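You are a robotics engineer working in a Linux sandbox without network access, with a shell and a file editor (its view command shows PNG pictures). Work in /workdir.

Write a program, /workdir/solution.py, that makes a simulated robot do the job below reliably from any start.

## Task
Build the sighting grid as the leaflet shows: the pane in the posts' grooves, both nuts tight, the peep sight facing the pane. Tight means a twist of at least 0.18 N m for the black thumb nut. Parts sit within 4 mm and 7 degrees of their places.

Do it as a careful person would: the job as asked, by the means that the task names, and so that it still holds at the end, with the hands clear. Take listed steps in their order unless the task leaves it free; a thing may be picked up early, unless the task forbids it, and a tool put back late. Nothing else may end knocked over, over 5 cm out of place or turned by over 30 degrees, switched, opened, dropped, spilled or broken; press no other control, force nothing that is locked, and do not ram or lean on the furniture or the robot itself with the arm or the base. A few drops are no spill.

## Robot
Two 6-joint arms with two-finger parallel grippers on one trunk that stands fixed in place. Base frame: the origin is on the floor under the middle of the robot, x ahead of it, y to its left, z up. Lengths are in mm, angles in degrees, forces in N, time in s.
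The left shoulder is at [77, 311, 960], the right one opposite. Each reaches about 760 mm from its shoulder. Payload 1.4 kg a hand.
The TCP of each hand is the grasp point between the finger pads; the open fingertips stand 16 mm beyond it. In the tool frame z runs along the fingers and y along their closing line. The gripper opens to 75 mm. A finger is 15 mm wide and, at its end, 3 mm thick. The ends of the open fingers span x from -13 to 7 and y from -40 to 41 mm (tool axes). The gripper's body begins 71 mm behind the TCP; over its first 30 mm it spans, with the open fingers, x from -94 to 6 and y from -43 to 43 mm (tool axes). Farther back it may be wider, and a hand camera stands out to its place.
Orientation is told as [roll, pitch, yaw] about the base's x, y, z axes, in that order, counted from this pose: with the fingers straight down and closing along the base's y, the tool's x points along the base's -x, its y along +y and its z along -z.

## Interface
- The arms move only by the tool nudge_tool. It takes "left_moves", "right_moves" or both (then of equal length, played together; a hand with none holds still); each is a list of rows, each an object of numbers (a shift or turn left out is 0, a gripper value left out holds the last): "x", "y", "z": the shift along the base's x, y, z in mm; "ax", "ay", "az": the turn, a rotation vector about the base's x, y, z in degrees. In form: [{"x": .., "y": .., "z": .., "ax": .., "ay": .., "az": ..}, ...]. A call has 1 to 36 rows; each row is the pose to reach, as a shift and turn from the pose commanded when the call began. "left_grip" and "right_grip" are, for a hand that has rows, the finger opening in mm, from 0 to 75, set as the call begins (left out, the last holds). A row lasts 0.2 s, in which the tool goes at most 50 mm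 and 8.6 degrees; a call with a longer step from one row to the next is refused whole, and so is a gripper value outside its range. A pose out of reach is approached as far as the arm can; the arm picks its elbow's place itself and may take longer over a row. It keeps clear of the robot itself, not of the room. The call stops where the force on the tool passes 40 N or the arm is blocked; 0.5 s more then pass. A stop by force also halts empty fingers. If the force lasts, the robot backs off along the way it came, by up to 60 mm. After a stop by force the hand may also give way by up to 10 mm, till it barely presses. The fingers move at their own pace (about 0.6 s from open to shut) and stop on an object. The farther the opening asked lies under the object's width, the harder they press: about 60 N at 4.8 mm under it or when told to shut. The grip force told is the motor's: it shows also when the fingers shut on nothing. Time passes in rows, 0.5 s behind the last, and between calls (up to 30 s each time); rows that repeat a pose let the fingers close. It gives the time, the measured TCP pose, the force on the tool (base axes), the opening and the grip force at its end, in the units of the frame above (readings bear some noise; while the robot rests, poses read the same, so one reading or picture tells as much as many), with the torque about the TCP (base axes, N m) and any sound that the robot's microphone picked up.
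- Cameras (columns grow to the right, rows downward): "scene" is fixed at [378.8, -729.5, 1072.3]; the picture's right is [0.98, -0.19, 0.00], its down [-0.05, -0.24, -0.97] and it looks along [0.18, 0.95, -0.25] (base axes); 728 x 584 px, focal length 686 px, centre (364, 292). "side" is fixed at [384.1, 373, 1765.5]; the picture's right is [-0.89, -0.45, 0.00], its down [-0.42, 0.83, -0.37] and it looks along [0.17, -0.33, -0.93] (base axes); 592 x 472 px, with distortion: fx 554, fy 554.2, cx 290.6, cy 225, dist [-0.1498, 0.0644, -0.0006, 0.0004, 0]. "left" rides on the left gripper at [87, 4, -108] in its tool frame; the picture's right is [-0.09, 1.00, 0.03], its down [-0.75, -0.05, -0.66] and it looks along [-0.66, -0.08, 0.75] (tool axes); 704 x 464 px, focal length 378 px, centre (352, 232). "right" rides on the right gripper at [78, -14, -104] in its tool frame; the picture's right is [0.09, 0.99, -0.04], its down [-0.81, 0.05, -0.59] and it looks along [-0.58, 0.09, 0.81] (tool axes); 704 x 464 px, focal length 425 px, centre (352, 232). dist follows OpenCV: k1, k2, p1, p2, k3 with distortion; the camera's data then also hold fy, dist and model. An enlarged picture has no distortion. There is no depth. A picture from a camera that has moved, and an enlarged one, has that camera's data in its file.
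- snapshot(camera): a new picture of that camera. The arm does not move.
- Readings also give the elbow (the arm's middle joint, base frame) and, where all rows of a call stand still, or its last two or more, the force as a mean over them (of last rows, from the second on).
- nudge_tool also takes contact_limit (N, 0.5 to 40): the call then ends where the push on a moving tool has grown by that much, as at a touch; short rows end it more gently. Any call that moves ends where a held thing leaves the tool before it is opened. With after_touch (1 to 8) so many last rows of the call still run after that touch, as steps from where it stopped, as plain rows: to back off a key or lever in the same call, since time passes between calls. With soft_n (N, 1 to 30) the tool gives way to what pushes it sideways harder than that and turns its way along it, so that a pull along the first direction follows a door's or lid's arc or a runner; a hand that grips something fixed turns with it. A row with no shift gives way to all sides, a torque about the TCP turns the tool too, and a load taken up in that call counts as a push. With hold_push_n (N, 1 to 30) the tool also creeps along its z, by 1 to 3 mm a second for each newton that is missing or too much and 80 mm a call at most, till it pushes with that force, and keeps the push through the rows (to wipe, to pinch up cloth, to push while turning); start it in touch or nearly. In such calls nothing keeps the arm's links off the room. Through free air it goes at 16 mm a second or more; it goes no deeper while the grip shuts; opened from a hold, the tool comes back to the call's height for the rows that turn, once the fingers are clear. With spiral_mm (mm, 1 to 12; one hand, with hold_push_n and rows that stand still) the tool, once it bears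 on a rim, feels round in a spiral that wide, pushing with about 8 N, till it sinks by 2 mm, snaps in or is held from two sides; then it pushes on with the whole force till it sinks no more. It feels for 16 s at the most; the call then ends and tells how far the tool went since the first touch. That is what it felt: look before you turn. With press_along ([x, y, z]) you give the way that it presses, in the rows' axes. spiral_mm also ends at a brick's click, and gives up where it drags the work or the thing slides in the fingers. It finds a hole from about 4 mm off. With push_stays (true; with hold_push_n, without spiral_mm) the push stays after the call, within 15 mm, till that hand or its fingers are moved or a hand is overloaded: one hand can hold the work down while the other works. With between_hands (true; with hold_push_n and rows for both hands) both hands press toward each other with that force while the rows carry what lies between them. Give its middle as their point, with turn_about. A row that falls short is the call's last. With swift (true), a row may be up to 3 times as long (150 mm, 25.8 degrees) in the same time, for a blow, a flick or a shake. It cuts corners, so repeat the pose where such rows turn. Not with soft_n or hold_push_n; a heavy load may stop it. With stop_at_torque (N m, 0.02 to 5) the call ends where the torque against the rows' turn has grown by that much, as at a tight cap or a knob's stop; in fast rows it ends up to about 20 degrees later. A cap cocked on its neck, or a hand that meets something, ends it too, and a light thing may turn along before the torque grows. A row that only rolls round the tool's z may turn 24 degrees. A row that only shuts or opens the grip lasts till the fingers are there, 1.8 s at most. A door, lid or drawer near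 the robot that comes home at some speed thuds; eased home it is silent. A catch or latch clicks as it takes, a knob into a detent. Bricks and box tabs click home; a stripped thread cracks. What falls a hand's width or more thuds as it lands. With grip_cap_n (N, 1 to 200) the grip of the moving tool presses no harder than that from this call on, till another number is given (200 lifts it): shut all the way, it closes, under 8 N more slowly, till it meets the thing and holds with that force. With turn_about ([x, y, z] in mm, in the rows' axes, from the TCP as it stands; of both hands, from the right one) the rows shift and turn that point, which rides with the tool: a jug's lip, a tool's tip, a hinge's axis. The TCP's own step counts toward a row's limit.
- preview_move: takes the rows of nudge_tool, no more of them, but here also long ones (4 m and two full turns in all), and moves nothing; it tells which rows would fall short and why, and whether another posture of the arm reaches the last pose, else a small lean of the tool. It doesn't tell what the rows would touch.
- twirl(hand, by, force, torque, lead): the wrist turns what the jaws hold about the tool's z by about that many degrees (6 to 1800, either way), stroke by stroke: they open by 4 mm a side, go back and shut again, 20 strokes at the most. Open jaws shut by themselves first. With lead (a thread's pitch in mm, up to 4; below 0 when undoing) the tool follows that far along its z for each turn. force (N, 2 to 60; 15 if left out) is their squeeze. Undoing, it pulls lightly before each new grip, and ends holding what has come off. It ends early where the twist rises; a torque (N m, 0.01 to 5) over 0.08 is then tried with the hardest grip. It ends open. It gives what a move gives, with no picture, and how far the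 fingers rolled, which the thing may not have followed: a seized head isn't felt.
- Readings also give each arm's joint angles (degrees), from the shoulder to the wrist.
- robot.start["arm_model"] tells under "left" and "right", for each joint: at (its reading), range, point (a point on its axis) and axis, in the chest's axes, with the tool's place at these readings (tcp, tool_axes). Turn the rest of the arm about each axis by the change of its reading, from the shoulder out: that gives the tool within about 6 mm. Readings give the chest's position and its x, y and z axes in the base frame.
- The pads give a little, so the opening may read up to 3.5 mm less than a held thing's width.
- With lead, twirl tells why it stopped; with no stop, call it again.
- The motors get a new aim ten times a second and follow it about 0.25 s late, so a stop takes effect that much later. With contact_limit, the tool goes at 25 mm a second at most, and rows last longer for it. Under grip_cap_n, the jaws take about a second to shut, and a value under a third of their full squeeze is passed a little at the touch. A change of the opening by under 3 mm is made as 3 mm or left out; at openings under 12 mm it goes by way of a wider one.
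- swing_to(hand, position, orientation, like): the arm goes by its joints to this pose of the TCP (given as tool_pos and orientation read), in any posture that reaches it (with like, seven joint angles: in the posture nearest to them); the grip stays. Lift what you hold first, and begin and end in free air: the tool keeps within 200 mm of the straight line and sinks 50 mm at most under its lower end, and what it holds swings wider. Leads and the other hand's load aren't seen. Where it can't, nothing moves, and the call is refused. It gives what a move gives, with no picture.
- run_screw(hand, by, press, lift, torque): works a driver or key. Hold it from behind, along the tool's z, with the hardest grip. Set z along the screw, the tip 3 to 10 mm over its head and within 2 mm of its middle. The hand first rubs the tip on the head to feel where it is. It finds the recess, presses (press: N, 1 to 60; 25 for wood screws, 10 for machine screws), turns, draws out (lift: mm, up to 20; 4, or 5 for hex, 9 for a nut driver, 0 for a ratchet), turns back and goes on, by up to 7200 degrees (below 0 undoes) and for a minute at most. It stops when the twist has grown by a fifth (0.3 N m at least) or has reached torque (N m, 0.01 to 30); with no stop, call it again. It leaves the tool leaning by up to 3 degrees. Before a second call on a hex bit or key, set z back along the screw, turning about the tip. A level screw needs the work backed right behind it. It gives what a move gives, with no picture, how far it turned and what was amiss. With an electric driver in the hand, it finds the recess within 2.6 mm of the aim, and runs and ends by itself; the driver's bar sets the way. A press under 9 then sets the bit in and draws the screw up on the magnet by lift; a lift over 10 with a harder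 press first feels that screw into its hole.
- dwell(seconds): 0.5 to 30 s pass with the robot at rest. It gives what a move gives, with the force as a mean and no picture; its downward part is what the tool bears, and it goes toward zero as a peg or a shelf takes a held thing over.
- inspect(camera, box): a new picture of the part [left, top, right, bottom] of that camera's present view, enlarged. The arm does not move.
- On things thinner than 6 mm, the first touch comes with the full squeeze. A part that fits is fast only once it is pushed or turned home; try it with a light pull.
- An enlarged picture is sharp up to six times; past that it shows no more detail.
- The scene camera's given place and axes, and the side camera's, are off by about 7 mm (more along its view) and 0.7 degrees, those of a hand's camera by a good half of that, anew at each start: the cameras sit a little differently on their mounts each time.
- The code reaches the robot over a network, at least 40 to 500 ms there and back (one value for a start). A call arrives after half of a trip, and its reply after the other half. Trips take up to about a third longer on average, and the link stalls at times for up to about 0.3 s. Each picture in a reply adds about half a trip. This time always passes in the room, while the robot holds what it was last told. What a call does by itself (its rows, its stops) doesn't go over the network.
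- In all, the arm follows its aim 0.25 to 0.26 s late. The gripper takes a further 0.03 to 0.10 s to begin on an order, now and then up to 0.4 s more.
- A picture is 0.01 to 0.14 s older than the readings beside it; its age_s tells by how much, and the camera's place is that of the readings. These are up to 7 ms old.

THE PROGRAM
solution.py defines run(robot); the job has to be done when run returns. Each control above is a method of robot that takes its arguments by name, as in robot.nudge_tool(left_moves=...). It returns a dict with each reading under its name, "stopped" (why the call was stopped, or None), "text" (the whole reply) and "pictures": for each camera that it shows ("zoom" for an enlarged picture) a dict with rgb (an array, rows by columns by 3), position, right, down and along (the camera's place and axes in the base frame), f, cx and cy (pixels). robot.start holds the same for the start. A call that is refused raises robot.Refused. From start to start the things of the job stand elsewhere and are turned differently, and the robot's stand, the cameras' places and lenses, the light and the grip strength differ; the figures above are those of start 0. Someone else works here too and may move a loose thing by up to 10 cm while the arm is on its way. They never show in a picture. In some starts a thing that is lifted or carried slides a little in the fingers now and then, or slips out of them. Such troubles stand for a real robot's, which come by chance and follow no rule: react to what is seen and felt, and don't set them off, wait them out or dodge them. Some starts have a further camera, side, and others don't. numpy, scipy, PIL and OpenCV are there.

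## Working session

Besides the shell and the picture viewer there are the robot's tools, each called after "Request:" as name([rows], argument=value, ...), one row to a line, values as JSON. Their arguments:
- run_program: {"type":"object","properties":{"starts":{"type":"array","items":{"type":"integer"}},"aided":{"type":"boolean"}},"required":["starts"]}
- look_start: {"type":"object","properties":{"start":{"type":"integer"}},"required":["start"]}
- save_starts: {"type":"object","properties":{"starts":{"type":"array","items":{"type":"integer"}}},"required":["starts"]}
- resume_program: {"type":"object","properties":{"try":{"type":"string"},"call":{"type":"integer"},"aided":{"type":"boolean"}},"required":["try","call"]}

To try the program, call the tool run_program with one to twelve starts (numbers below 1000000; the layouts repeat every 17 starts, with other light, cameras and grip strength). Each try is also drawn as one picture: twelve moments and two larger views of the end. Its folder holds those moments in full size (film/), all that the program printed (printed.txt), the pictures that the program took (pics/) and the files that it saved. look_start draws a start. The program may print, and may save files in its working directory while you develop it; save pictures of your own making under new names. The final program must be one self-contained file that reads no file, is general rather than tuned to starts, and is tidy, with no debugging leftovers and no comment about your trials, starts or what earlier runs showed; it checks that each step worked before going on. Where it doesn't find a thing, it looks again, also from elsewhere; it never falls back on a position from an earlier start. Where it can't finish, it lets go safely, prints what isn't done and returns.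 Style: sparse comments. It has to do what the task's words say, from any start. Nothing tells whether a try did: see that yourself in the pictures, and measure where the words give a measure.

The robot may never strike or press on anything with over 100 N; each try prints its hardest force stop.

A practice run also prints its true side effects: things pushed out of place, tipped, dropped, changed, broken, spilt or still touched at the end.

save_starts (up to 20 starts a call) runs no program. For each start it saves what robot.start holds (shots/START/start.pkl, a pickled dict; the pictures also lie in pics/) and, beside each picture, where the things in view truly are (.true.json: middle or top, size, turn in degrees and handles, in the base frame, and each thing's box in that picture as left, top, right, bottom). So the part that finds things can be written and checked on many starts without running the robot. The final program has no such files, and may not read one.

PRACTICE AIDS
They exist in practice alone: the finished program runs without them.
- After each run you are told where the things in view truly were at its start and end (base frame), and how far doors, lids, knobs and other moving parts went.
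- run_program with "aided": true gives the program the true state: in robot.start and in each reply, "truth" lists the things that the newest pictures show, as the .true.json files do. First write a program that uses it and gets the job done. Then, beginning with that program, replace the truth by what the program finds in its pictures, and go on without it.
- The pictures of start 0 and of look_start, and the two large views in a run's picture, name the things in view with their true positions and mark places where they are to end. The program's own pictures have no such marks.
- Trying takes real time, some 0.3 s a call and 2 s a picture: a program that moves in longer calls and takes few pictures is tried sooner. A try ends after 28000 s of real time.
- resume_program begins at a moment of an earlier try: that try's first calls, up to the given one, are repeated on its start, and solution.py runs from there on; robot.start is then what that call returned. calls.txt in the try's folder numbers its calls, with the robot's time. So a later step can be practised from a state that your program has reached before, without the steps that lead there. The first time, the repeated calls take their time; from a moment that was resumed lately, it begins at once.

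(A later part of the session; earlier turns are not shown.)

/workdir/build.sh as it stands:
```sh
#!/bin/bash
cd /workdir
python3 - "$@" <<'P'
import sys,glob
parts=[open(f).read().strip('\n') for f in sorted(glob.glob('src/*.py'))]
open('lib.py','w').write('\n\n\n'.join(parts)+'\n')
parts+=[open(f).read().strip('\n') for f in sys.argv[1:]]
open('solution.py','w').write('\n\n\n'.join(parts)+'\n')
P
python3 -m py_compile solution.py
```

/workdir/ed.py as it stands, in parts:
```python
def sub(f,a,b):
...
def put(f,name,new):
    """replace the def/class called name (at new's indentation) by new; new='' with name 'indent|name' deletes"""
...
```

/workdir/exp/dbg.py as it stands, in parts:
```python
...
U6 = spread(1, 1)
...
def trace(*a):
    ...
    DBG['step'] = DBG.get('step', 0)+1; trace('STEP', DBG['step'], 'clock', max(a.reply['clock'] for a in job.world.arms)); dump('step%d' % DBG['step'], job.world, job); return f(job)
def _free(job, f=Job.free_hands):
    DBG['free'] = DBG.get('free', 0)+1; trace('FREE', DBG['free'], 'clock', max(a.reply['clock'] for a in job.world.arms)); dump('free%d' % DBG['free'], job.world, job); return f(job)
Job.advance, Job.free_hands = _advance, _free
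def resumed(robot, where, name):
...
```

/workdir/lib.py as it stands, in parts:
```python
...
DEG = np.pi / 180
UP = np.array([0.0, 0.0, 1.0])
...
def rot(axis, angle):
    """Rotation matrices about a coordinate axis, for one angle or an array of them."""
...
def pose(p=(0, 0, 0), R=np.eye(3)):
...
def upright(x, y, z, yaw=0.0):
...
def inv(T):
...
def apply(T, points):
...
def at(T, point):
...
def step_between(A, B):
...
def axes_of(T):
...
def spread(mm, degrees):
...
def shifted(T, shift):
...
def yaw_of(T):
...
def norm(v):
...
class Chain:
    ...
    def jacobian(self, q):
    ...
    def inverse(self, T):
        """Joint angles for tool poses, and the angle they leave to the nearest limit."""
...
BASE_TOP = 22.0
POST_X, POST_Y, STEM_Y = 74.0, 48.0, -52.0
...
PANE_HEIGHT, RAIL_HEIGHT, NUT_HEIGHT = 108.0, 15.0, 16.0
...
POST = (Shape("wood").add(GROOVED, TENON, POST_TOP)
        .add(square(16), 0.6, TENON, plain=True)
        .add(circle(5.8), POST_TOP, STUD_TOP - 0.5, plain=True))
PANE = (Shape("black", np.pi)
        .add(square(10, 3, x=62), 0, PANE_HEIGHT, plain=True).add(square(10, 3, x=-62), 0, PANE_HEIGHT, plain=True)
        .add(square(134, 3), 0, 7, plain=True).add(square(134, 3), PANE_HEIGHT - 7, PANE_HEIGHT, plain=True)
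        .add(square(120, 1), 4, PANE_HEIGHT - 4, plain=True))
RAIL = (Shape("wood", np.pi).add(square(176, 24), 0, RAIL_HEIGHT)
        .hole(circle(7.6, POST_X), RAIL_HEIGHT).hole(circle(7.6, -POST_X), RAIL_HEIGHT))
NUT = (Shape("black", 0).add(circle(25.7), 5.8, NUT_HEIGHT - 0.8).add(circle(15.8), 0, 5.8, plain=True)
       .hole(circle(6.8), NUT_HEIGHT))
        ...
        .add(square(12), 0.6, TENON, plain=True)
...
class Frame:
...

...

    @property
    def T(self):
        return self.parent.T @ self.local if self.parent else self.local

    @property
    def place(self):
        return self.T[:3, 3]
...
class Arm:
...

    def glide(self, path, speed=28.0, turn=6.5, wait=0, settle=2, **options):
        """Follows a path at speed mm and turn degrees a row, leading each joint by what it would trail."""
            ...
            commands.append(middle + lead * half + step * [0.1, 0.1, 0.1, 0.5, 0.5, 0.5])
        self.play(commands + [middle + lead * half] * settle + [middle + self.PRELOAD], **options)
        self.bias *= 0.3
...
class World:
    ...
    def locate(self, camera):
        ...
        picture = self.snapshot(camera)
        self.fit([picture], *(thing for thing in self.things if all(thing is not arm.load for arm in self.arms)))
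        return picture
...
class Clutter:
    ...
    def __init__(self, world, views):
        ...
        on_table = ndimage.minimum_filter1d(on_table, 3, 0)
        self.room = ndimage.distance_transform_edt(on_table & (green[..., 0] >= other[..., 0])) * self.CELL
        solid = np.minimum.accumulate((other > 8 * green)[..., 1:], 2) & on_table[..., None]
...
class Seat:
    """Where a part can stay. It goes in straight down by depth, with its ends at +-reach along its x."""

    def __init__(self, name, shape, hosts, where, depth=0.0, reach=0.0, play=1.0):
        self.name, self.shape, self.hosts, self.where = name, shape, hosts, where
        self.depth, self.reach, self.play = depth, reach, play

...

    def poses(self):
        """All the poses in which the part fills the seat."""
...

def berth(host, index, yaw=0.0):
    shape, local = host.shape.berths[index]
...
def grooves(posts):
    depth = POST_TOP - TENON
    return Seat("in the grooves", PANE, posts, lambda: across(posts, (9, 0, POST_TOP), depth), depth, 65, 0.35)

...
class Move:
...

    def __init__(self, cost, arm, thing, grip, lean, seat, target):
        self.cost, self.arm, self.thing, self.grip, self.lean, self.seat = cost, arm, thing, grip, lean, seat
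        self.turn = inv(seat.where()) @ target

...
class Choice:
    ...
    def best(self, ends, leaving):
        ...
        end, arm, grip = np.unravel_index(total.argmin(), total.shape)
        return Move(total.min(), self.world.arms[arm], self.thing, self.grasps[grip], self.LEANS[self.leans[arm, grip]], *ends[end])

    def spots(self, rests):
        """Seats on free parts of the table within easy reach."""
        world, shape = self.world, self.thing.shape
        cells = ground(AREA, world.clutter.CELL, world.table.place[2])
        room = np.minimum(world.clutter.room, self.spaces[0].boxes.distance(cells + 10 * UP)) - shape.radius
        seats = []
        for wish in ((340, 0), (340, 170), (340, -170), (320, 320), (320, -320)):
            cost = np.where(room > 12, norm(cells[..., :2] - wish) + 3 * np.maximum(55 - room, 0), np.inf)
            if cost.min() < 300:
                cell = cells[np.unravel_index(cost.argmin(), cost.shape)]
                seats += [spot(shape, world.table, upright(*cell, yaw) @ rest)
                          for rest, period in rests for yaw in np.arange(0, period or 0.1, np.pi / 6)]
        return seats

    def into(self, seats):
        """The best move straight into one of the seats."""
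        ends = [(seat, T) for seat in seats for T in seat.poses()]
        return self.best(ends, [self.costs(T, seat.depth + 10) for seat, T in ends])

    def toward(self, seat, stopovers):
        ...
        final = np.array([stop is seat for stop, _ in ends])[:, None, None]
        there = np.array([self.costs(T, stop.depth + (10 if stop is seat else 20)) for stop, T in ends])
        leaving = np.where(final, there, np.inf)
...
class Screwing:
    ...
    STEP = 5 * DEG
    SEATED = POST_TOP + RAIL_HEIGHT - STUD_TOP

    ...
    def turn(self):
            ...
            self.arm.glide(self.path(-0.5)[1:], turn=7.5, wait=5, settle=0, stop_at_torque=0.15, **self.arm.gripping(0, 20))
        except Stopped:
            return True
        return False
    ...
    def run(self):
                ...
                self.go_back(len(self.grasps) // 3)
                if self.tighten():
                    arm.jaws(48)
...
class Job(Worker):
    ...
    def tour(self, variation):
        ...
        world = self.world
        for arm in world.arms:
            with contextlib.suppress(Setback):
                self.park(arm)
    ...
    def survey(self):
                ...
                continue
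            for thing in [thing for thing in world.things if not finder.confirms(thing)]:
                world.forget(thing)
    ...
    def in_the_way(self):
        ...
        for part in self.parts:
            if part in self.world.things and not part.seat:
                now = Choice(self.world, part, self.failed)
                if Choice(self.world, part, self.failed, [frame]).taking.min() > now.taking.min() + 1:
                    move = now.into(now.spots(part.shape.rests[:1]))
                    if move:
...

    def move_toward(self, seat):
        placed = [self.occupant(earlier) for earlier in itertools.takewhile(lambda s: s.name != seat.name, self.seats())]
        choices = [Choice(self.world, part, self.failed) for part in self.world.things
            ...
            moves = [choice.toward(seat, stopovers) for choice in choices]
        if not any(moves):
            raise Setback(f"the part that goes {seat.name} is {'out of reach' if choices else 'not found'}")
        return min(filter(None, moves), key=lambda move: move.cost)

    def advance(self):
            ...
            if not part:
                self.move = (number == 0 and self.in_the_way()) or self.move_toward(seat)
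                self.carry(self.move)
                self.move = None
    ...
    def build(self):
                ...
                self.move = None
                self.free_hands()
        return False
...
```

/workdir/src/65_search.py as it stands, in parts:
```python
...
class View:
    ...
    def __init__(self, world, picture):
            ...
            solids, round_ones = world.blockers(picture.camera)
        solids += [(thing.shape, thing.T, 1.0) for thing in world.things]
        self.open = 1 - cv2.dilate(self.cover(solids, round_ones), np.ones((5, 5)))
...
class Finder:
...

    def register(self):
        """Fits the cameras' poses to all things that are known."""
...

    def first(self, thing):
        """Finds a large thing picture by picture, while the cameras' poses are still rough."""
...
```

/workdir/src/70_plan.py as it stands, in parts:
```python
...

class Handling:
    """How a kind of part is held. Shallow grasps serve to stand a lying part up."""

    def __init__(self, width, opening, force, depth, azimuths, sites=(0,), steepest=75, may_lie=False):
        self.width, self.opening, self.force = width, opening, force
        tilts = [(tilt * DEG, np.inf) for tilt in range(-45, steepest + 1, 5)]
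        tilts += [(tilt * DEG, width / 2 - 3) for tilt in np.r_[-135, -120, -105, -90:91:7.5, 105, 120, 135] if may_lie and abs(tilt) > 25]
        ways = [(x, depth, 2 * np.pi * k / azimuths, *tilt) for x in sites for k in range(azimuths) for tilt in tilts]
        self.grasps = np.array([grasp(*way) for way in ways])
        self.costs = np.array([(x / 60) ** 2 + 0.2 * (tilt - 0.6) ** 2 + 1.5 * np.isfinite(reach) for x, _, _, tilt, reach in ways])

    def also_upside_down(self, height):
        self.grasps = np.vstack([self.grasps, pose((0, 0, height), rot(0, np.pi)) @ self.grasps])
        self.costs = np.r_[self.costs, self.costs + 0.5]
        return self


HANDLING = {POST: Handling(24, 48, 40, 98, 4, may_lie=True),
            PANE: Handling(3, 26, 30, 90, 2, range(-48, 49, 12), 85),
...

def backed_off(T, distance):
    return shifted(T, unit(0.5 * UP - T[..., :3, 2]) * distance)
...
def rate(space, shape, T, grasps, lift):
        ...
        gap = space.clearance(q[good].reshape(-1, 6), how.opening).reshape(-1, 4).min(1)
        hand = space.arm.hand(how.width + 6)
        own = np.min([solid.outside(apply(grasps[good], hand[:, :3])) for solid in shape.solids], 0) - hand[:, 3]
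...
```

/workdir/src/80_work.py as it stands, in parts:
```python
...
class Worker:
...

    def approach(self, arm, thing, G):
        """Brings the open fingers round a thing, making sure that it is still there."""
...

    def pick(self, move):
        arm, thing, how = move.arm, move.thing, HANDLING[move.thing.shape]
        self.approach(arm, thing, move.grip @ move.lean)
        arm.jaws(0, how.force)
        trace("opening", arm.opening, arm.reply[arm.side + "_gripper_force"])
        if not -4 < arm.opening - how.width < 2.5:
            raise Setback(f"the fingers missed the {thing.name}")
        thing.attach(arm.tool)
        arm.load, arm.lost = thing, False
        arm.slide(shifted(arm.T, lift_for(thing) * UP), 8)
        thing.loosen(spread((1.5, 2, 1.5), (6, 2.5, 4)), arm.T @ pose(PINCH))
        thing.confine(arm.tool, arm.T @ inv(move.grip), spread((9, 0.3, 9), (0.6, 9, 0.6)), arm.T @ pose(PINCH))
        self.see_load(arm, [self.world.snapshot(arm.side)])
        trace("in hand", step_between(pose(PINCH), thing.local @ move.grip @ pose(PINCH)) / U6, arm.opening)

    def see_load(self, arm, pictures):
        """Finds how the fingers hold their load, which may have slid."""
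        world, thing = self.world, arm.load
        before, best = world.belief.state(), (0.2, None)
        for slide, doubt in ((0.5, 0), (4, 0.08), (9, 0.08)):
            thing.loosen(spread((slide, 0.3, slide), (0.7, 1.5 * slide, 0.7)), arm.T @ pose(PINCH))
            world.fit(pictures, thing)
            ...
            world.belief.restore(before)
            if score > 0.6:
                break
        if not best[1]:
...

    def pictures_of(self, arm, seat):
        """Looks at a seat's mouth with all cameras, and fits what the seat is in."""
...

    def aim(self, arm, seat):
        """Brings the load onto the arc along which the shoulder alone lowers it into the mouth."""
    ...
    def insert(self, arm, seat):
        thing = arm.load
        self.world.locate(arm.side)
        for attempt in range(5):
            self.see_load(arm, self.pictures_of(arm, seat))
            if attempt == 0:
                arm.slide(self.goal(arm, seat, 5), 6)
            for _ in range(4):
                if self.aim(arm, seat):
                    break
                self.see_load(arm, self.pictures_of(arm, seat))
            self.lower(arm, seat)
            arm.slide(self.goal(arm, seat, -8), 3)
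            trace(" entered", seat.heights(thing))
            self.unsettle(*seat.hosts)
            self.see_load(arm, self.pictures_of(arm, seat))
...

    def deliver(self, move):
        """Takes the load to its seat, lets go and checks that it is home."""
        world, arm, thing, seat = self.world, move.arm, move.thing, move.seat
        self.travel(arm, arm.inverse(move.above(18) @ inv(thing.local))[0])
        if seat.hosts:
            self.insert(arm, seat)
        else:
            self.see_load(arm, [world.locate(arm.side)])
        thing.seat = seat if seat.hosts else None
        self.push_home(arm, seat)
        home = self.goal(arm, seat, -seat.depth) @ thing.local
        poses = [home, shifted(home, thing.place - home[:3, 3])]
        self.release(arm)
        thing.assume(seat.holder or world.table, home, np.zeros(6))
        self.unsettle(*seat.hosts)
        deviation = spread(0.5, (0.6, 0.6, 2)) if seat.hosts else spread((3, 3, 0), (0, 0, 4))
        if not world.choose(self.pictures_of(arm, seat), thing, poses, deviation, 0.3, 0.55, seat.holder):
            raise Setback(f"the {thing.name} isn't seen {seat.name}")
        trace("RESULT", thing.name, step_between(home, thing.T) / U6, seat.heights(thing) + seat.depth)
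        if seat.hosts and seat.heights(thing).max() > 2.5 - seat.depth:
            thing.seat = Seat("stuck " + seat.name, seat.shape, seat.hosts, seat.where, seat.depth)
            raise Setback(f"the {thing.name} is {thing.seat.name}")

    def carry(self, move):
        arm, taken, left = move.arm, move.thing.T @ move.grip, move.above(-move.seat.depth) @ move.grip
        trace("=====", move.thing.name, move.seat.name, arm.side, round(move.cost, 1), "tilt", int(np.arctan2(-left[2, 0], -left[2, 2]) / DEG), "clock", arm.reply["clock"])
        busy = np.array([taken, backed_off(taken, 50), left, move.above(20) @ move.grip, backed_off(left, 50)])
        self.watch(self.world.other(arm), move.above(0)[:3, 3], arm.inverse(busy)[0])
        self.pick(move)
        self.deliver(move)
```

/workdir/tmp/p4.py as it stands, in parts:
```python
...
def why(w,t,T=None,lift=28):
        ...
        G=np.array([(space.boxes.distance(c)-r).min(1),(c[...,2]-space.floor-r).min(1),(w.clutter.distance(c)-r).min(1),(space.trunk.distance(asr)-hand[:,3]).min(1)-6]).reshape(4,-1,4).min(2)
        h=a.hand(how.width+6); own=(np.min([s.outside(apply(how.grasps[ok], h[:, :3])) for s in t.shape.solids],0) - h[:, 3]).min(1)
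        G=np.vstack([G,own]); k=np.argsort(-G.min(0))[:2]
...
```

```bash
cd /workdir && python3 - <<'E'
from ed import *
put('70','Handling','''
class Handling:
    """How a kind of part is held. Shallow grasps serve to stand a lying part up."""

    def __init__(self, width, opening, force, depth, azimuths, sites=(0,), steepest=75, may_lie=False):
        self.opening, self.force = opening, force
        tilts = [(tilt * DEG, np.inf) for tilt in range(-45, steepest + 1, 5)]
        if may_lie:
            tilts += [(way * tilt * DEG, width / 2 - 3) for tilt in np.r_[30:90:7.5, 90:136:15] for way in (1, -1)]
        ways = [(x, depth, azimuth * DEG, *tilt) for x in sites for azimuth in azimuths for tilt in tilts]
        self.grasps, self.widths = np.array([grasp(*way) for way in ways]), np.full(len(ways), width)
        self.costs = np.array([(x / 60) ** 2 + 0.2 * (tilt - 0.6) ** 2 + 1.5 * np.isfinite(reach) for x, _, _, tilt, reach in ways])

    def also(self, other, cost, turn=np.eye(4)):
        self.grasps = np.vstack([self.grasps, turn @ other.grasps])
        self.widths, self.costs = np.r_[self.widths, other.widths], np.r_[self.costs, other.costs + cost]
''')
s=open('src/70_plan.py').read(); a=s.index('HANDLING = {'); b=s.index('def backed_off')
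open('src/70_plan.py','w').write(s[:a]+'''HANDLING = {POST: Handling(24, 48, 40, 98, (0, 90, 180, 270), may_lie=True),
            PANE: Handling(3, 26, 45, 90, (0, 180), range(-48, 49, 12), 85),
            RAIL: Handling(24, 46, 40, 3, (0, 180), (-45, -25, 0, 25, 45)),
            NUT: Handling(26, 46, 25, 3.5, range(0, 360, 30), steepest=50, may_lie=True),
            STEM: Handling(18, 42, 25, 22, (0, 90, 180, 270), may_lie=True),
            PEEP: Handling(18, 44, 25, 3.5, (0, 180), steepest=50, may_lie=True)}
HANDLING[NUT].also(HANDLING[NUT], 0.5, pose((0, 0, NUT_HEIGHT), rot(0, np.pi)))
HANDLING[PEEP].also(Handling(28, 44, 25, 19, (90, 270), may_lie=True), 1.0)


'''+s[b:])
sub('70','hand = space.arm.hand(how.width + 6)','hand = space.arm.hand(how.opening)')
sub('78','''    def __init__(self, cost, arm, thing, grip, lean, seat, target):
        self.cost, self.arm, self.thing, self.grip, self.lean, self.seat = cost, arm, thing, grip, lean, seat
''','''    def __init__(self, cost, arm, thing, grip, width, lean, seat, target):
        self.cost, self.arm, self.thing, self.seat = cost, arm, thing, seat
        self.grip, self.width, self.lean = grip, width, lean
''')
sub('78','''        return Move(total.min(), self.world.arms[arm], self.thing, self.grasps[grip], self.LEANS[self.leans[arm, grip]], *ends[end])''','''        return Move(total.min(), self.world.arms[arm], self.thing, self.grasps[grip], HANDLING[self.thing.shape].widths[grip],
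                    self.LEANS[self.leans[arm, grip]], *ends[end])''')
sub('75','''    def __init__(self, name, shape, hosts, where, depth=0.0, reach=0.0, play=1.0):
        self.name, self.shape, self.hosts, self.where = name, shape, hosts, where
        self.depth, self.reach, self.play = depth, reach, play''','''    def __init__(self, name, shape, hosts, where, depth=0.0, reach=0.0, play=1.0, hover=18.0):
        self.name, self.shape, self.hosts, self.where = name, shape, hosts, where
        self.depth, self.reach, self.play, self.hover = depth, reach, play, hover''')
sub('75','depth, 65, 0.35)','depth, 65, 0.35, 50)')
sub('75','It goes in straight down by depth,','It comes straight down from hover and goes in by depth,')
sub('78','self.costs(T, seat.depth + 10) for seat','self.costs(T, seat.depth + seat.hover - 6) for seat')
sub('78','stop.depth + (10 if stop is seat else 20)','stop.depth + stop.hover - 6')
E
./build.sh exp/dbg.py; rm tmp/w/*_job tmp/w/*_p0* tmp/w/*_c0*; export OMP_NUM_THREADS=1 OPENBLAS_NUM_THREADS=1; for k in 0 1; do (cat tmp/p5.py; echo "
for i in range($k,17,2): J=job_of(i); t0=time.time(); print(i,sim(J),round(time.time()-t0),flush=True)") | python3 - > tmp/o$k.txt 2>&1 & done; wait; sort -n tmp/o0.txt tmp/o1.txt | grep -v " 11 base"
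```

```text
0 post 2.8l82 ***the part that goes in socket 2 is out of reach 1
1 post 0.4l35 post 0.5l45 pane 0.7r45 rail 0.8r40 nut 0.6l50 Sl30/145 nut 0.5r35 Sr10/205 stem 0.4l30 peep 0.6r45 6
2 post 0.3l50 post 0.5r30 pane 0.6l40 rail 0.8r45 nut 0.5l45 Sl10/220 nut 0.5r40 Sr20/150 stem 0.4l30 peep 0.6r45 6
3 post 0.4l35 post 0.2l45 pane 0.5l35 rail 2.7l10L nut 0.5l45 Sl0/235 ***the part that goes on stud 2 is out of reach 11
4 post 2.0r75 post 0.5r55 pane 2.5r65 rail 3.5r50 nut 0.8r50 Sr50/75 nut 0.6r50 Sr45/130 stem 0.5r40 peep 0.6r30 4
5 post 0.6l45 post 0.3l40 pane 0.6r40 rail 0.7r40 nut 0.5r40 Sr5/225 nut 0.6r45 Sl10/170 stem 1.0r45 peep 4.8l30 5
6 post 0.8l75 post 0.4r50 pane 2.6r75 rail 4.1r45L nut 0.9l50 Sl50/65 nut 0.7r45 Sr50/115 stem 0.5r50 peep 1.3l50 4
7 post 0.8l-19 post 0.4r55 pane 0.8r50 rail 0.7l30 nut 0.5l45 Sl5/225 nut 0.5r50 Sr10/200 stem 2.2r-9 peep 0.5l30 5
8 peep> 1.0l40 post 0.3l25 post 0.4l40 pane 1.1l50 rail 0.7l35 nut 0.5l45 Sl0/230 nut 0.5l50 Sl40/145 stem 0.6l25 peep 0.4l30 8
9 post 0.3l60 post 0.4r45 pane 0.6r45 rail 0.7r45 nut 0.6r45 Sr40/110 nut 0.5r40 Sr5/225 stem 0.8r45 peep 1.1l50 4
10 peep> 1.3r40 post 0.6r55 post 0.6r35 pane 2.5l70 rail 1.0r45 nut 0.5l45 Sl35/130 nut 0.5r40 Sr35/145 stem 0.4l40 peep 0.5r35 8
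11 nut> 2.3l45 post 0.3l45 post 0.4r70 pane 2.5l75 rail 1.2l50 nut 0.5l50 Sl45/130 nut 0.6r50 Sr50/120 stem 0.5l45 peep 0.7l50 9
12 post 0.3r45 post 0.3r30 pane 0.9l55 ***the part that goes on the posts is out of reach 2
13 nut> 1.1l40 post 0.4l40 post 0.8r70 pane 1.9r70 rail 1.4r50 nut 0.6l45 Sl50/135 nut 0.6r50 Sr50/135 stem 0.5l45 peep 0.6l30 11
14 post> 3.2l40 post 0.5l45 post 0.4r45 ***the part that goes in the grooves is out of reach 4
15 post 0.4l35 post 0.9l40 pane 2.0l60 rail 0.8l40 nut 0.5l50 Sl10/200 nut 0.6l50 Sl40/100 stem> 6.6l30 stem 1.3l55 peep 0.9l0 8
16 post 0.2r30 post 0.3r35 pane 0.3r40 rail 0.5r35 nut 0.5r30 Sr0/235 nut 0.6r30 Sr5/225 stem 0.6r40 peep 1.6r5 6
```

```bash
cd /workdir && python3 - <<'E'
from ed import *
sub('75','''play=1.0, hover=18.0):''','play=1.0, standoff=0.0):')
sub('75','self.play, self.hover = depth, reach, play, hover','self.play, self.standoff = depth, reach, play, standoff')
sub('75','depth, 65, 0.35, 50)','depth, 65, 0.35, 28)')
sub('75','It comes straight down from hover and goes in by depth,','It goes in straight down by depth,')
sub('75','''    def poses(self):''','''    def short_of(self, T, arm):
        """The pose T, moved toward an arm as far as it takes to be clear of what stands round the mouth."""
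        normal = self.where()[:3, 1]
        return shifted(T, normal * self.standoff * np.sign(normal @ (arm.chain.root - T[:3, 3])))

    def poses(self):''')
sub('78','seat.depth + seat.hover - 6','seat.depth + 10')
sub('78','stop.depth + stop.hover - 6','stop.depth + 10')
E
./build.sh exp/dbg.py; export OMP_NUM_THREADS=1 OPENBLAS_NUM_THREADS=1;  (cat tmp/p4.py tmp/p5.py; cat <<'E'
J=job_of(12); w=J.world; r=J.parts[3]; why(w,r); B=J.base
now=Choice(w,r); later=Choice(w,r,planned=[(B.T,np.array([-88,36,0]),np.array([88,60,165]))]); print(now.taking.min(),later.taking.min(),len(now.spots(RAIL.rests)))
print(sim(J)); why(w,r)
print(sim(job_of(14)))
E
) | python3 -
```

```text
rail [517. -81. 749.] left reach 49 Traceback (most recent call last):
  File "<stdin>", line 51, in <module>
  File "<stdin>", line 21, in why
AttributeError: 'Handling' object has no attribute 'width'. Did you mean: 'widths'?
```

```bash
cd /workdir && sed -i 's/how.width+6/how.opening/' tmp/p4.py; export OMP_NUM_THREADS=1 OPENBLAS_NUM_THREADS=1;  (cat tmp/p4.py tmp/p5.py; cat <<'E'
J=job_of(12); w=J.world; r=J.parts[3]; why(w,r); B=J.base
now=Choice(w,r); later=Choice(w,r,planned=[(B.T,np.array([-88,36,0]),np.array([88,60,165]))]); print(now.taking.min(),later.taking.min(),len(now.spots(RAIL.rests)))
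print(sim(J)); why(w,r)
print(sim(job_of(14)))
E
) | python3 -
```

```text
rail [517. -81. 749.] left reach 49 box,floor,clutter,trunk,own (array([  9.9,   2.6,  -3.7, 290.9,  11. ]), 'tilt 49 az -94') (array([ 11. ,   3.6,  -4.9, 290.3,  11. ]), 'tilt 44 az -94')
rail [517. -81. 749.] right reach 112 box,floor,clutter,trunk,own (array([ 13.8,   3.2,  -0.9, 296.5,  11. ]), 'tilt 10 az 85') (array([ 15.4,   3.5,  -3.2, 295.8,  11. ]), 'tilt 25 az 85')
2.551638390418077 inf 0
post 0.3r45 post 0.3r30 pane 0.7l45 ***the part that goes on the posts is out of reach
rail [517. -81. 749.] left reach 49 box,floor,clutter,trunk,own (array([  9.9,   2.6,  -3.7, 290.9,  11. ]), 'tilt 49 az -94') (array([  6.7,   3.6,  -4.9, 290.3,  11. ]), 'tilt 44 az -94')
rail [517. -81. 749.] right reach 112 box,floor,clutter,trunk,own (array([ 13.1,   3.2,  -0.9, 296.5,  11. ]), 'tilt 10 az 85') (array([  8.5,   3.5,  -3.2, 295.8,  11. ]), 'tilt 25 az 85')
post> 3.2l40 post 0.5l45 post 0.4r45 pane 3.7r45 rail 1.0l50 nut 0.5l50 Sl35/130 nut 0.5r50 Sr50/110 stem 0.5l40 peep 1.3l35
```

```bash
cd /workdir && python3 - <<'E'
from ed import *
put('78','spots','''
    def spots(self, rests):
        """Seats on free parts of the table within easy reach."""
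        world, shape, seats = self.world, self.thing.shape, []
        cells = ground(AREA, Clutter.CELL, world.table.place[2])
        free = np.minimum(world.clutter.room, self.spaces[0].boxes.distance(cells + 10 * UP))
        for T in (upright(0, 0, 0, yaw) @ rest for rest, period in rests for yaw in np.arange(0, period or 0.1, np.pi / 6)):
            footprint = np.unique(np.round(apply(T, shape.sketch)[:, :2] / Clutter.CELL).astype(int), axis=0)
            room = np.min([np.roll(free, -offset, (0, 1)) for offset in footprint], 0)
            for wish in ((340, 0), (340, 170), (340, -170), (320, 320), (320, -320)):
                cost = np.where(room > 18, norm(cells[..., :2] - wish) + 3 * np.maximum(55 - room, 0), np.inf)
                if cost.min() < 250:
                    seats.append(spot(shape, world.table, shifted(T, cells[np.unravel_index(cost.argmin(), cost.shape)])))
        return seats
''')
sub('65','self.room = ndimage.distance_transform_edt(on_table & (green[..., 0] >= other[..., 0])) * self.CELL','self.room = ndimage.distance_transform_edt(np.pad(on_table & (green[..., 0] >= other[..., 0]), 1))[1:-1, 1:-1] * self.CELL')
E
./build.sh exp/dbg.py; export OMP_NUM_THREADS=1 OPENBLAS_NUM_THREADS=1;  (cat tmp/p4.py tmp/p5.py; cat <<'E'
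J=job_of(12); m=J.in_the_way(); print(m.seat.where()[:3,3],yaw_of(m.seat.where())/DEG); print(sim(J))
mont([glob.glob(f'shots/{i}/pics/*side.png')[0] for i in (12,14)],'tmp/a.png',2,592)
E
) | python3 -
```

```text
[318.   404.   748.53] 149.99999999999997
rail> 3.3l40L post 0.3r45 post 0.3r30 pane 0.7l45 rail 0.9l45 nut 0.5l45 Sl20/145 nut 0.8r45 Sr5/225 stem 0.4r35 peep 0.6l15
```

View /workdir/tmp/a.png

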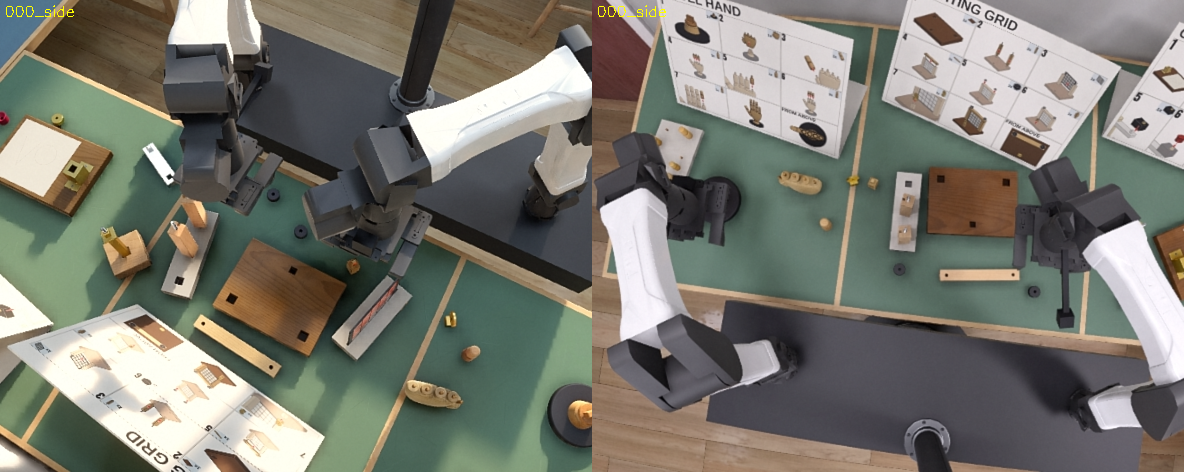

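```bash
cd /workdir && python3 - <<'E'
from ed import *
sub('75','''def berth(host''','''def shelf(base):
    return Seat("on the base", RAIL, [base], lambda: base.T @ pose((0, -42, BASE_TOP)), reach=POST_X)


def berth(host''')
put('80','approach','''
    def pictures_of(self, arm, point, width):
        """What the hand's camera and the fixed ones show round a point."""
        world = self.world
        return [world.snapshot(arm.side), *filter(None, (world.zoom(camera, point, width) for camera in world.fixed))]

    def approach(self, arm, thing, G):
        """Brings the open fingers round a thing, making sure that it is still there."""
        world = self.world
        self.travel(arm, arm.inverse(backed_off(thing.T @ G, 50))[0], HANDLING[thing.shape].opening)
        picture = world.locate(arm.side)
        world.fit([picture], *arm.fingers.values())
        self.see_at_hand(arm, picture, thing)
        arm.slide(backed_off(thing.T @ G, 22))
        arm.slide(backed_off(thing.T @ G, 1))
        self.see_at_hand(arm, world.snapshot(arm.side), thing)
        goal = thing.T @ G
        arm.inch(goal, PINCH, axes_of(goal).T / spread((2, 1, 2), 2)[:, None], 6)
        trace("at grasp", axes_of(goal).T @ arm.error(goal, PINCH) / U6)

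    def see_at_hand(self, arm, picture, thing):
        if self.world.fit([picture], thing) < 0.3:
            self.expect(self.pictures_of(arm, thing.middle, 50 + 2 * thing.shape.radius), thing)
''')
s=open('src/80_work.py').read()
a=s.index('    def pictures_of(self, arm, seat):'); b=s.index('    def aim(')
s=s[:a]+'''    def see_seat(self, arm, seat):
        """Takes pictures of a seat's mouth with all cameras, and fits what the seat is in."""
        world, mouth = self.world, seat.above(5)
        ends = [at(mouth, (x, 0, 0)) for x in ((-seat.reach, seat.reach) if seat.reach > 30 else (0,))]
        pictures = self.pictures_of(arm, mouth[:3, 3], 70 + 1.6 * seat.reach)
        pictures += filter(None, (world.zoom(world.other(arm).side, end, 80) for end in ends))
        for host in seat.hosts:
            if world.fit(pictures, host) < 0.3:
                self.unsettle(host, by=3)
                self.expect(pictures, host)
        return pictures

'''+s[b:]
s=s.replace('self.pictures_of(arm, seat)','self.see_seat(arm, seat)')
open('src/80_work.py','w').write(s)
put('80','pick','''
    def pick(self, move):
        world, arm, thing = self.world, move.arm, move.thing
        self.approach(arm, thing, move.grip @ move.lean)
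        arm.jaws(0, HANDLING[thing.shape].force)
        trace("opening", arm.opening, arm.reply[arm.side + "_gripper_force"])
        if not -4 < arm.opening - move.width < 2.5:
            raise Setback(f"the fingers missed the {thing.name}")
        thing.attach(arm.tool)
        arm.load, arm.lost = thing, False
        arm.slide(shifted(arm.T, lift_for(thing) * UP), 6)
        thing.loosen(spread((1.5, 2, 1.5), (6, 2.5, 4)), arm.T @ pose(PINCH))
        thing.confine(arm.tool, arm.T @ inv(move.grip), spread((9, 0.3, 9), (0.6, 9, 0.6)), arm.T @ pose(PINCH))
        pictures = self.pictures_of(arm, thing.middle - 15 * UP, 60 + 2 * thing.shape.radius)
        self.see_load(arm, pictures)
        trace("in hand", step_between(pose(PINCH), thing.local @ move.grip @ pose(PINCH)) / U6, arm.opening)
        for host in thing.seat.hosts if thing.seat else ():
            self.unsettle(host, by=5)
            world.fit(pictures, host)
        thing.seat = None
''')
sub('80','            if score > 0.6:\n','            if score > 0.48:\n')
put('80','unsettle','''
    def unsettle(self, *things, by=1):
        """Allows for what a touch may have done to things."""
        for thing in things:
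            if thing.parent is self.world.table:
                thing.loosen(by * spread((1, 1, 0), (0, 0, 0.5)))
            else:
                thing.loosen(by * spread((0.3, 0.3, 0.1), (0.8, 0.8, 1.5)))
                self.unsettle(thing.parent, by=by)
''')
sub('80','''        self.world.locate(arm.side)
        for attempt in range(5):
            self.see_load(arm, self.see_seat(arm, seat))
            if attempt == 0:
                arm.slide(self.goal(arm, seat, 5), 6)
            for _ in range(4):
                if self.aim(arm, seat):
                    break
                self.see_load(arm, self.see_seat(arm, seat))
''','''        self.see_load(arm, self.see_seat(arm, seat))
        if seat.standoff:
            arm.slide(seat.short_of(self.goal(arm, seat, 10), arm), 6)
            arm.slide(self.goal(arm, seat, 10), 5)
        arm.slide(self.goal(arm, seat, 5), 6)
        for _ in range(5):
            for _ in range(4):
                self.see_load(arm, self.see_seat(arm, seat))
                if self.aim(arm, seat):
                    break
''')
put('80','deliver','''
    def deliver(self, move):
        """Takes the load to its seat, lets go and checks that it is home."""
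        world, arm, thing, seat = self.world, move.arm, move.thing, move.seat
        self.travel(arm, arm.inverse(seat.short_of(move.above(18), arm) @ inv(thing.local))[0])
        picture = world.locate(arm.side)
        try:
            if seat.depth:
                self.insert(arm, seat)
            else:
                self.see_load(arm, [picture])
        except Setback:
            arm.slide(shifted(arm.T, (15 - seat.heights(thing).min()) * UP), 6)
            arm.slide(seat.short_of(arm.T, arm), 6)
            raise
        self.push_home(arm, seat)
        thing.seat = seat if seat.hosts else None
        home = self.goal(arm, seat, -seat.depth) @ thing.local
        poses = [home, shifted(home, thing.place - home[:3, 3])]
        self.release(arm)
        thing.assume(seat.holder or world.table, home, np.zeros(6))
        self.unsettle(*seat.hosts)
        deviation = spread(0.5, (0.6, 0.6, 2)) if seat.depth else spread((3, 3, 0), (0, 0, 4))
        if not world.choose(self.see_seat(arm, seat), thing, poses, deviation, 0.3, 0.5, seat.holder):
            raise Setback(f"the {thing.name} isn't seen {seat.name}")
        trace("RESULT", thing.name, step_between(home, thing.T) / U6, seat.heights(thing) + seat.depth)
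        if seat.depth and seat.heights(thing).max() > 2.5 - seat.depth:
            thing.seat = Seat("stuck " + seat.name, seat.shape, seat.hosts, seat.where, seat.depth)
            raise Setback(f"the {thing.name} is {thing.seat.name}")
''')
sub('80','''        self.pick(move)
        self.deliver''','''        if not arm.load:
            self.pick(move)
        self.deliver''')
# pressing glide
put('50','push','''
    def pressing(self, force):
        """What to add to the commands to bear down with a force in N."""
        return -force * self.joints.jacobian(at(self.T, (0, 0, 8)))[2] / 1000 / self.STIFFNESS
''')
sub('50','wait=0, settle=2, **options):','wait=0, settle=2, press=0.0, **options):')
sub('50','''        self.play(commands + [middle + lead * half] * settle + [middle + self.PRELOAD], **options)''','''        commands = np.array(commands + [middle + lead * half] * settle) + self.pressing(press)
        self.play([*commands, middle + self.PRELOAD], **options)''')
put('50','relax','')
put('85','tighten','''
    def tighten(self, first):
        """Turns on slowly with a firm grip, bearing down to hold the base, and tells whether the twist was reached."""
        arm = self.arm
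        arm.jaws(0, 50)
        if not 22 < arm.opening < 28:
            raise Setback(f"the fingers missed the {self.nut.name}")
        before = arm.T
        try:
            arm.glide(self.path(0)[first + 1:first + 4], turn=0.6, wait=3, press=9, stop_at_torque=self.TWIST)
        except Stopped as stop:
            trace(" twist", stop, step_between(before, arm.T) / U6)
            return "torque" in str(stop)
        trace(" no twist", step_between(before, arm.T) / U6)
        return False
''')
sub('85','    SEATED =','    TWIST = 0.25\n    SEATED =')
sub('85','if self.tighten():','if self.tighten(len(self.grasps) // 3):')
sub('85','''        except Stopped:
            return True''','''        except Stopped as stop:
            trace(stop)
            return True''')
put('90','free_hands','''
    def withdraw(self):
        """Backs the empty hands off the work."""
        for arm in self.world.arms:
            if arm.load and (arm.lost or arm.opening < HANDLING[arm.load.shape].widths[0] - 5):
                arm.load.attach(self.world.table)
                self.world.forget(arm.load)
                arm.load = None
            with contextlib.suppress(Setback):
                if not arm.load:
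                    arm.jaws(min(arm.opening + 22, 75) if arm.grip < 20 else arm.grip)
                if Space(self.world, arm).clearance(arm.q[None], arm.opening)[0] < 12:
                    arm.slide(backed_off(arm.T, 40))
''')
sub('90','self.free_hands()','self.withdraw()')
sub('90','''        for arm in world.arms:
            for stop in TOUR''','''        for arm in (arm for arm in world.arms if not arm.load):
            for stop in TOUR''')
sub('90','[thing for thing in world.things if not finder.confirms(thing)]','[thing for thing in world.resting if not finder.confirms(thing)]')
sub('60','''    @property
    def stances(self):''','''    @property
    def resting(self):
        return [thing for thing in self.things if all(thing is not arm.load for arm in self.arms)]

    @property
    def stances(self):''')
sub('60','*(thing for thing in self.things if all(thing is not arm.load for arm in self.arms)))','*self.resting)')
s=open('src/65_search.py').read(); a=s.index('    def register'); b=s.index('    def first(')
open('src/65_search.py','w').write(s[:a]+s[a:b].replace('world.things','world.resting')+s[b:])
sub('90','move = now.into(now.spots(part.shape.rests[:1]))','move = now.into([shelf(self.base)] * (part.shape is RAIL)) or now.into(now.spots(part.shape.rests[:1]))')
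sub('90','if part in self.world.things and not part.seat:','if part in self.world.resting and not part.seat:')
sub('90','''    def move_toward(self, seat):
''','''    def put_away(self, thing):
        """The best move that rids a hand of its load."""
        choice = Choice(self.world, thing)
        return choice.into(self.free_berths(thing.shape)) or choice.into(choice.spots(thing.shape.rests))

    def move_on(self, thing, seat):
        """What to do with a thing that is still in the hand: by turns, try its seat again or put it away."""
        again = Choice(self.world, thing).into([seat]) if thing.shape is seat.shape else None
        if again and sum(move.thing is thing for move in self.failed) % 2:
            return again
        return self.put_away(thing) or again

    def move_toward(self, seat):
''')
sub('90','''        if not any(moves):
            raise Setback(f"the part that goes {seat.name} is {'out of reach' if choices else 'not found'}")
        return min(filter(None, moves), key=lambda move: move.cost)
''','''        return min(filter(None, moves), key=lambda move: move.cost, default=None)

    def next_move(self, seat, first):
        for arm in self.world.arms:
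            if arm.load:
                return self.move_on(arm.load, seat)
        return (first and self.in_the_way()) or self.move_toward(seat)
''')
sub('90','''                self.move = (number == 0 and self.in_the_way()) or self.move_toward(seat)
''','''                self.move = self.next_move(seat, number == 0)
                if not self.move:
                    raise Setback(f"the part that goes {seat.name} is not within reach")
''')
sub('exp/dbg.py','f=Job.free_hands','f=Job.withdraw'); sub('exp/dbg.py','Job.advance, Job.free_hands','Job.advance, Job.withdraw')
E
./build.sh exp/dbg.py; grep -h "ANCHOR" runs/032_start8/trace.txt | cut -c1-200; rm -rf runs/032*/dump/fit* runs/02[0-7]*/dump
```

```text
  800 ANCHOR stopped in row 29 (left hand): the torque grew by the amount asked; the commanded pose is now the measured one []
 1133 ANCHOR stopped in row 15 (left hand): the torque grew by the amount asked; the commanded pose is now the measured one []
 1174 ANCHOR stopped in row 8 (left hand): the torque grew by the amount asked; the commanded pose is now the measured one []
```

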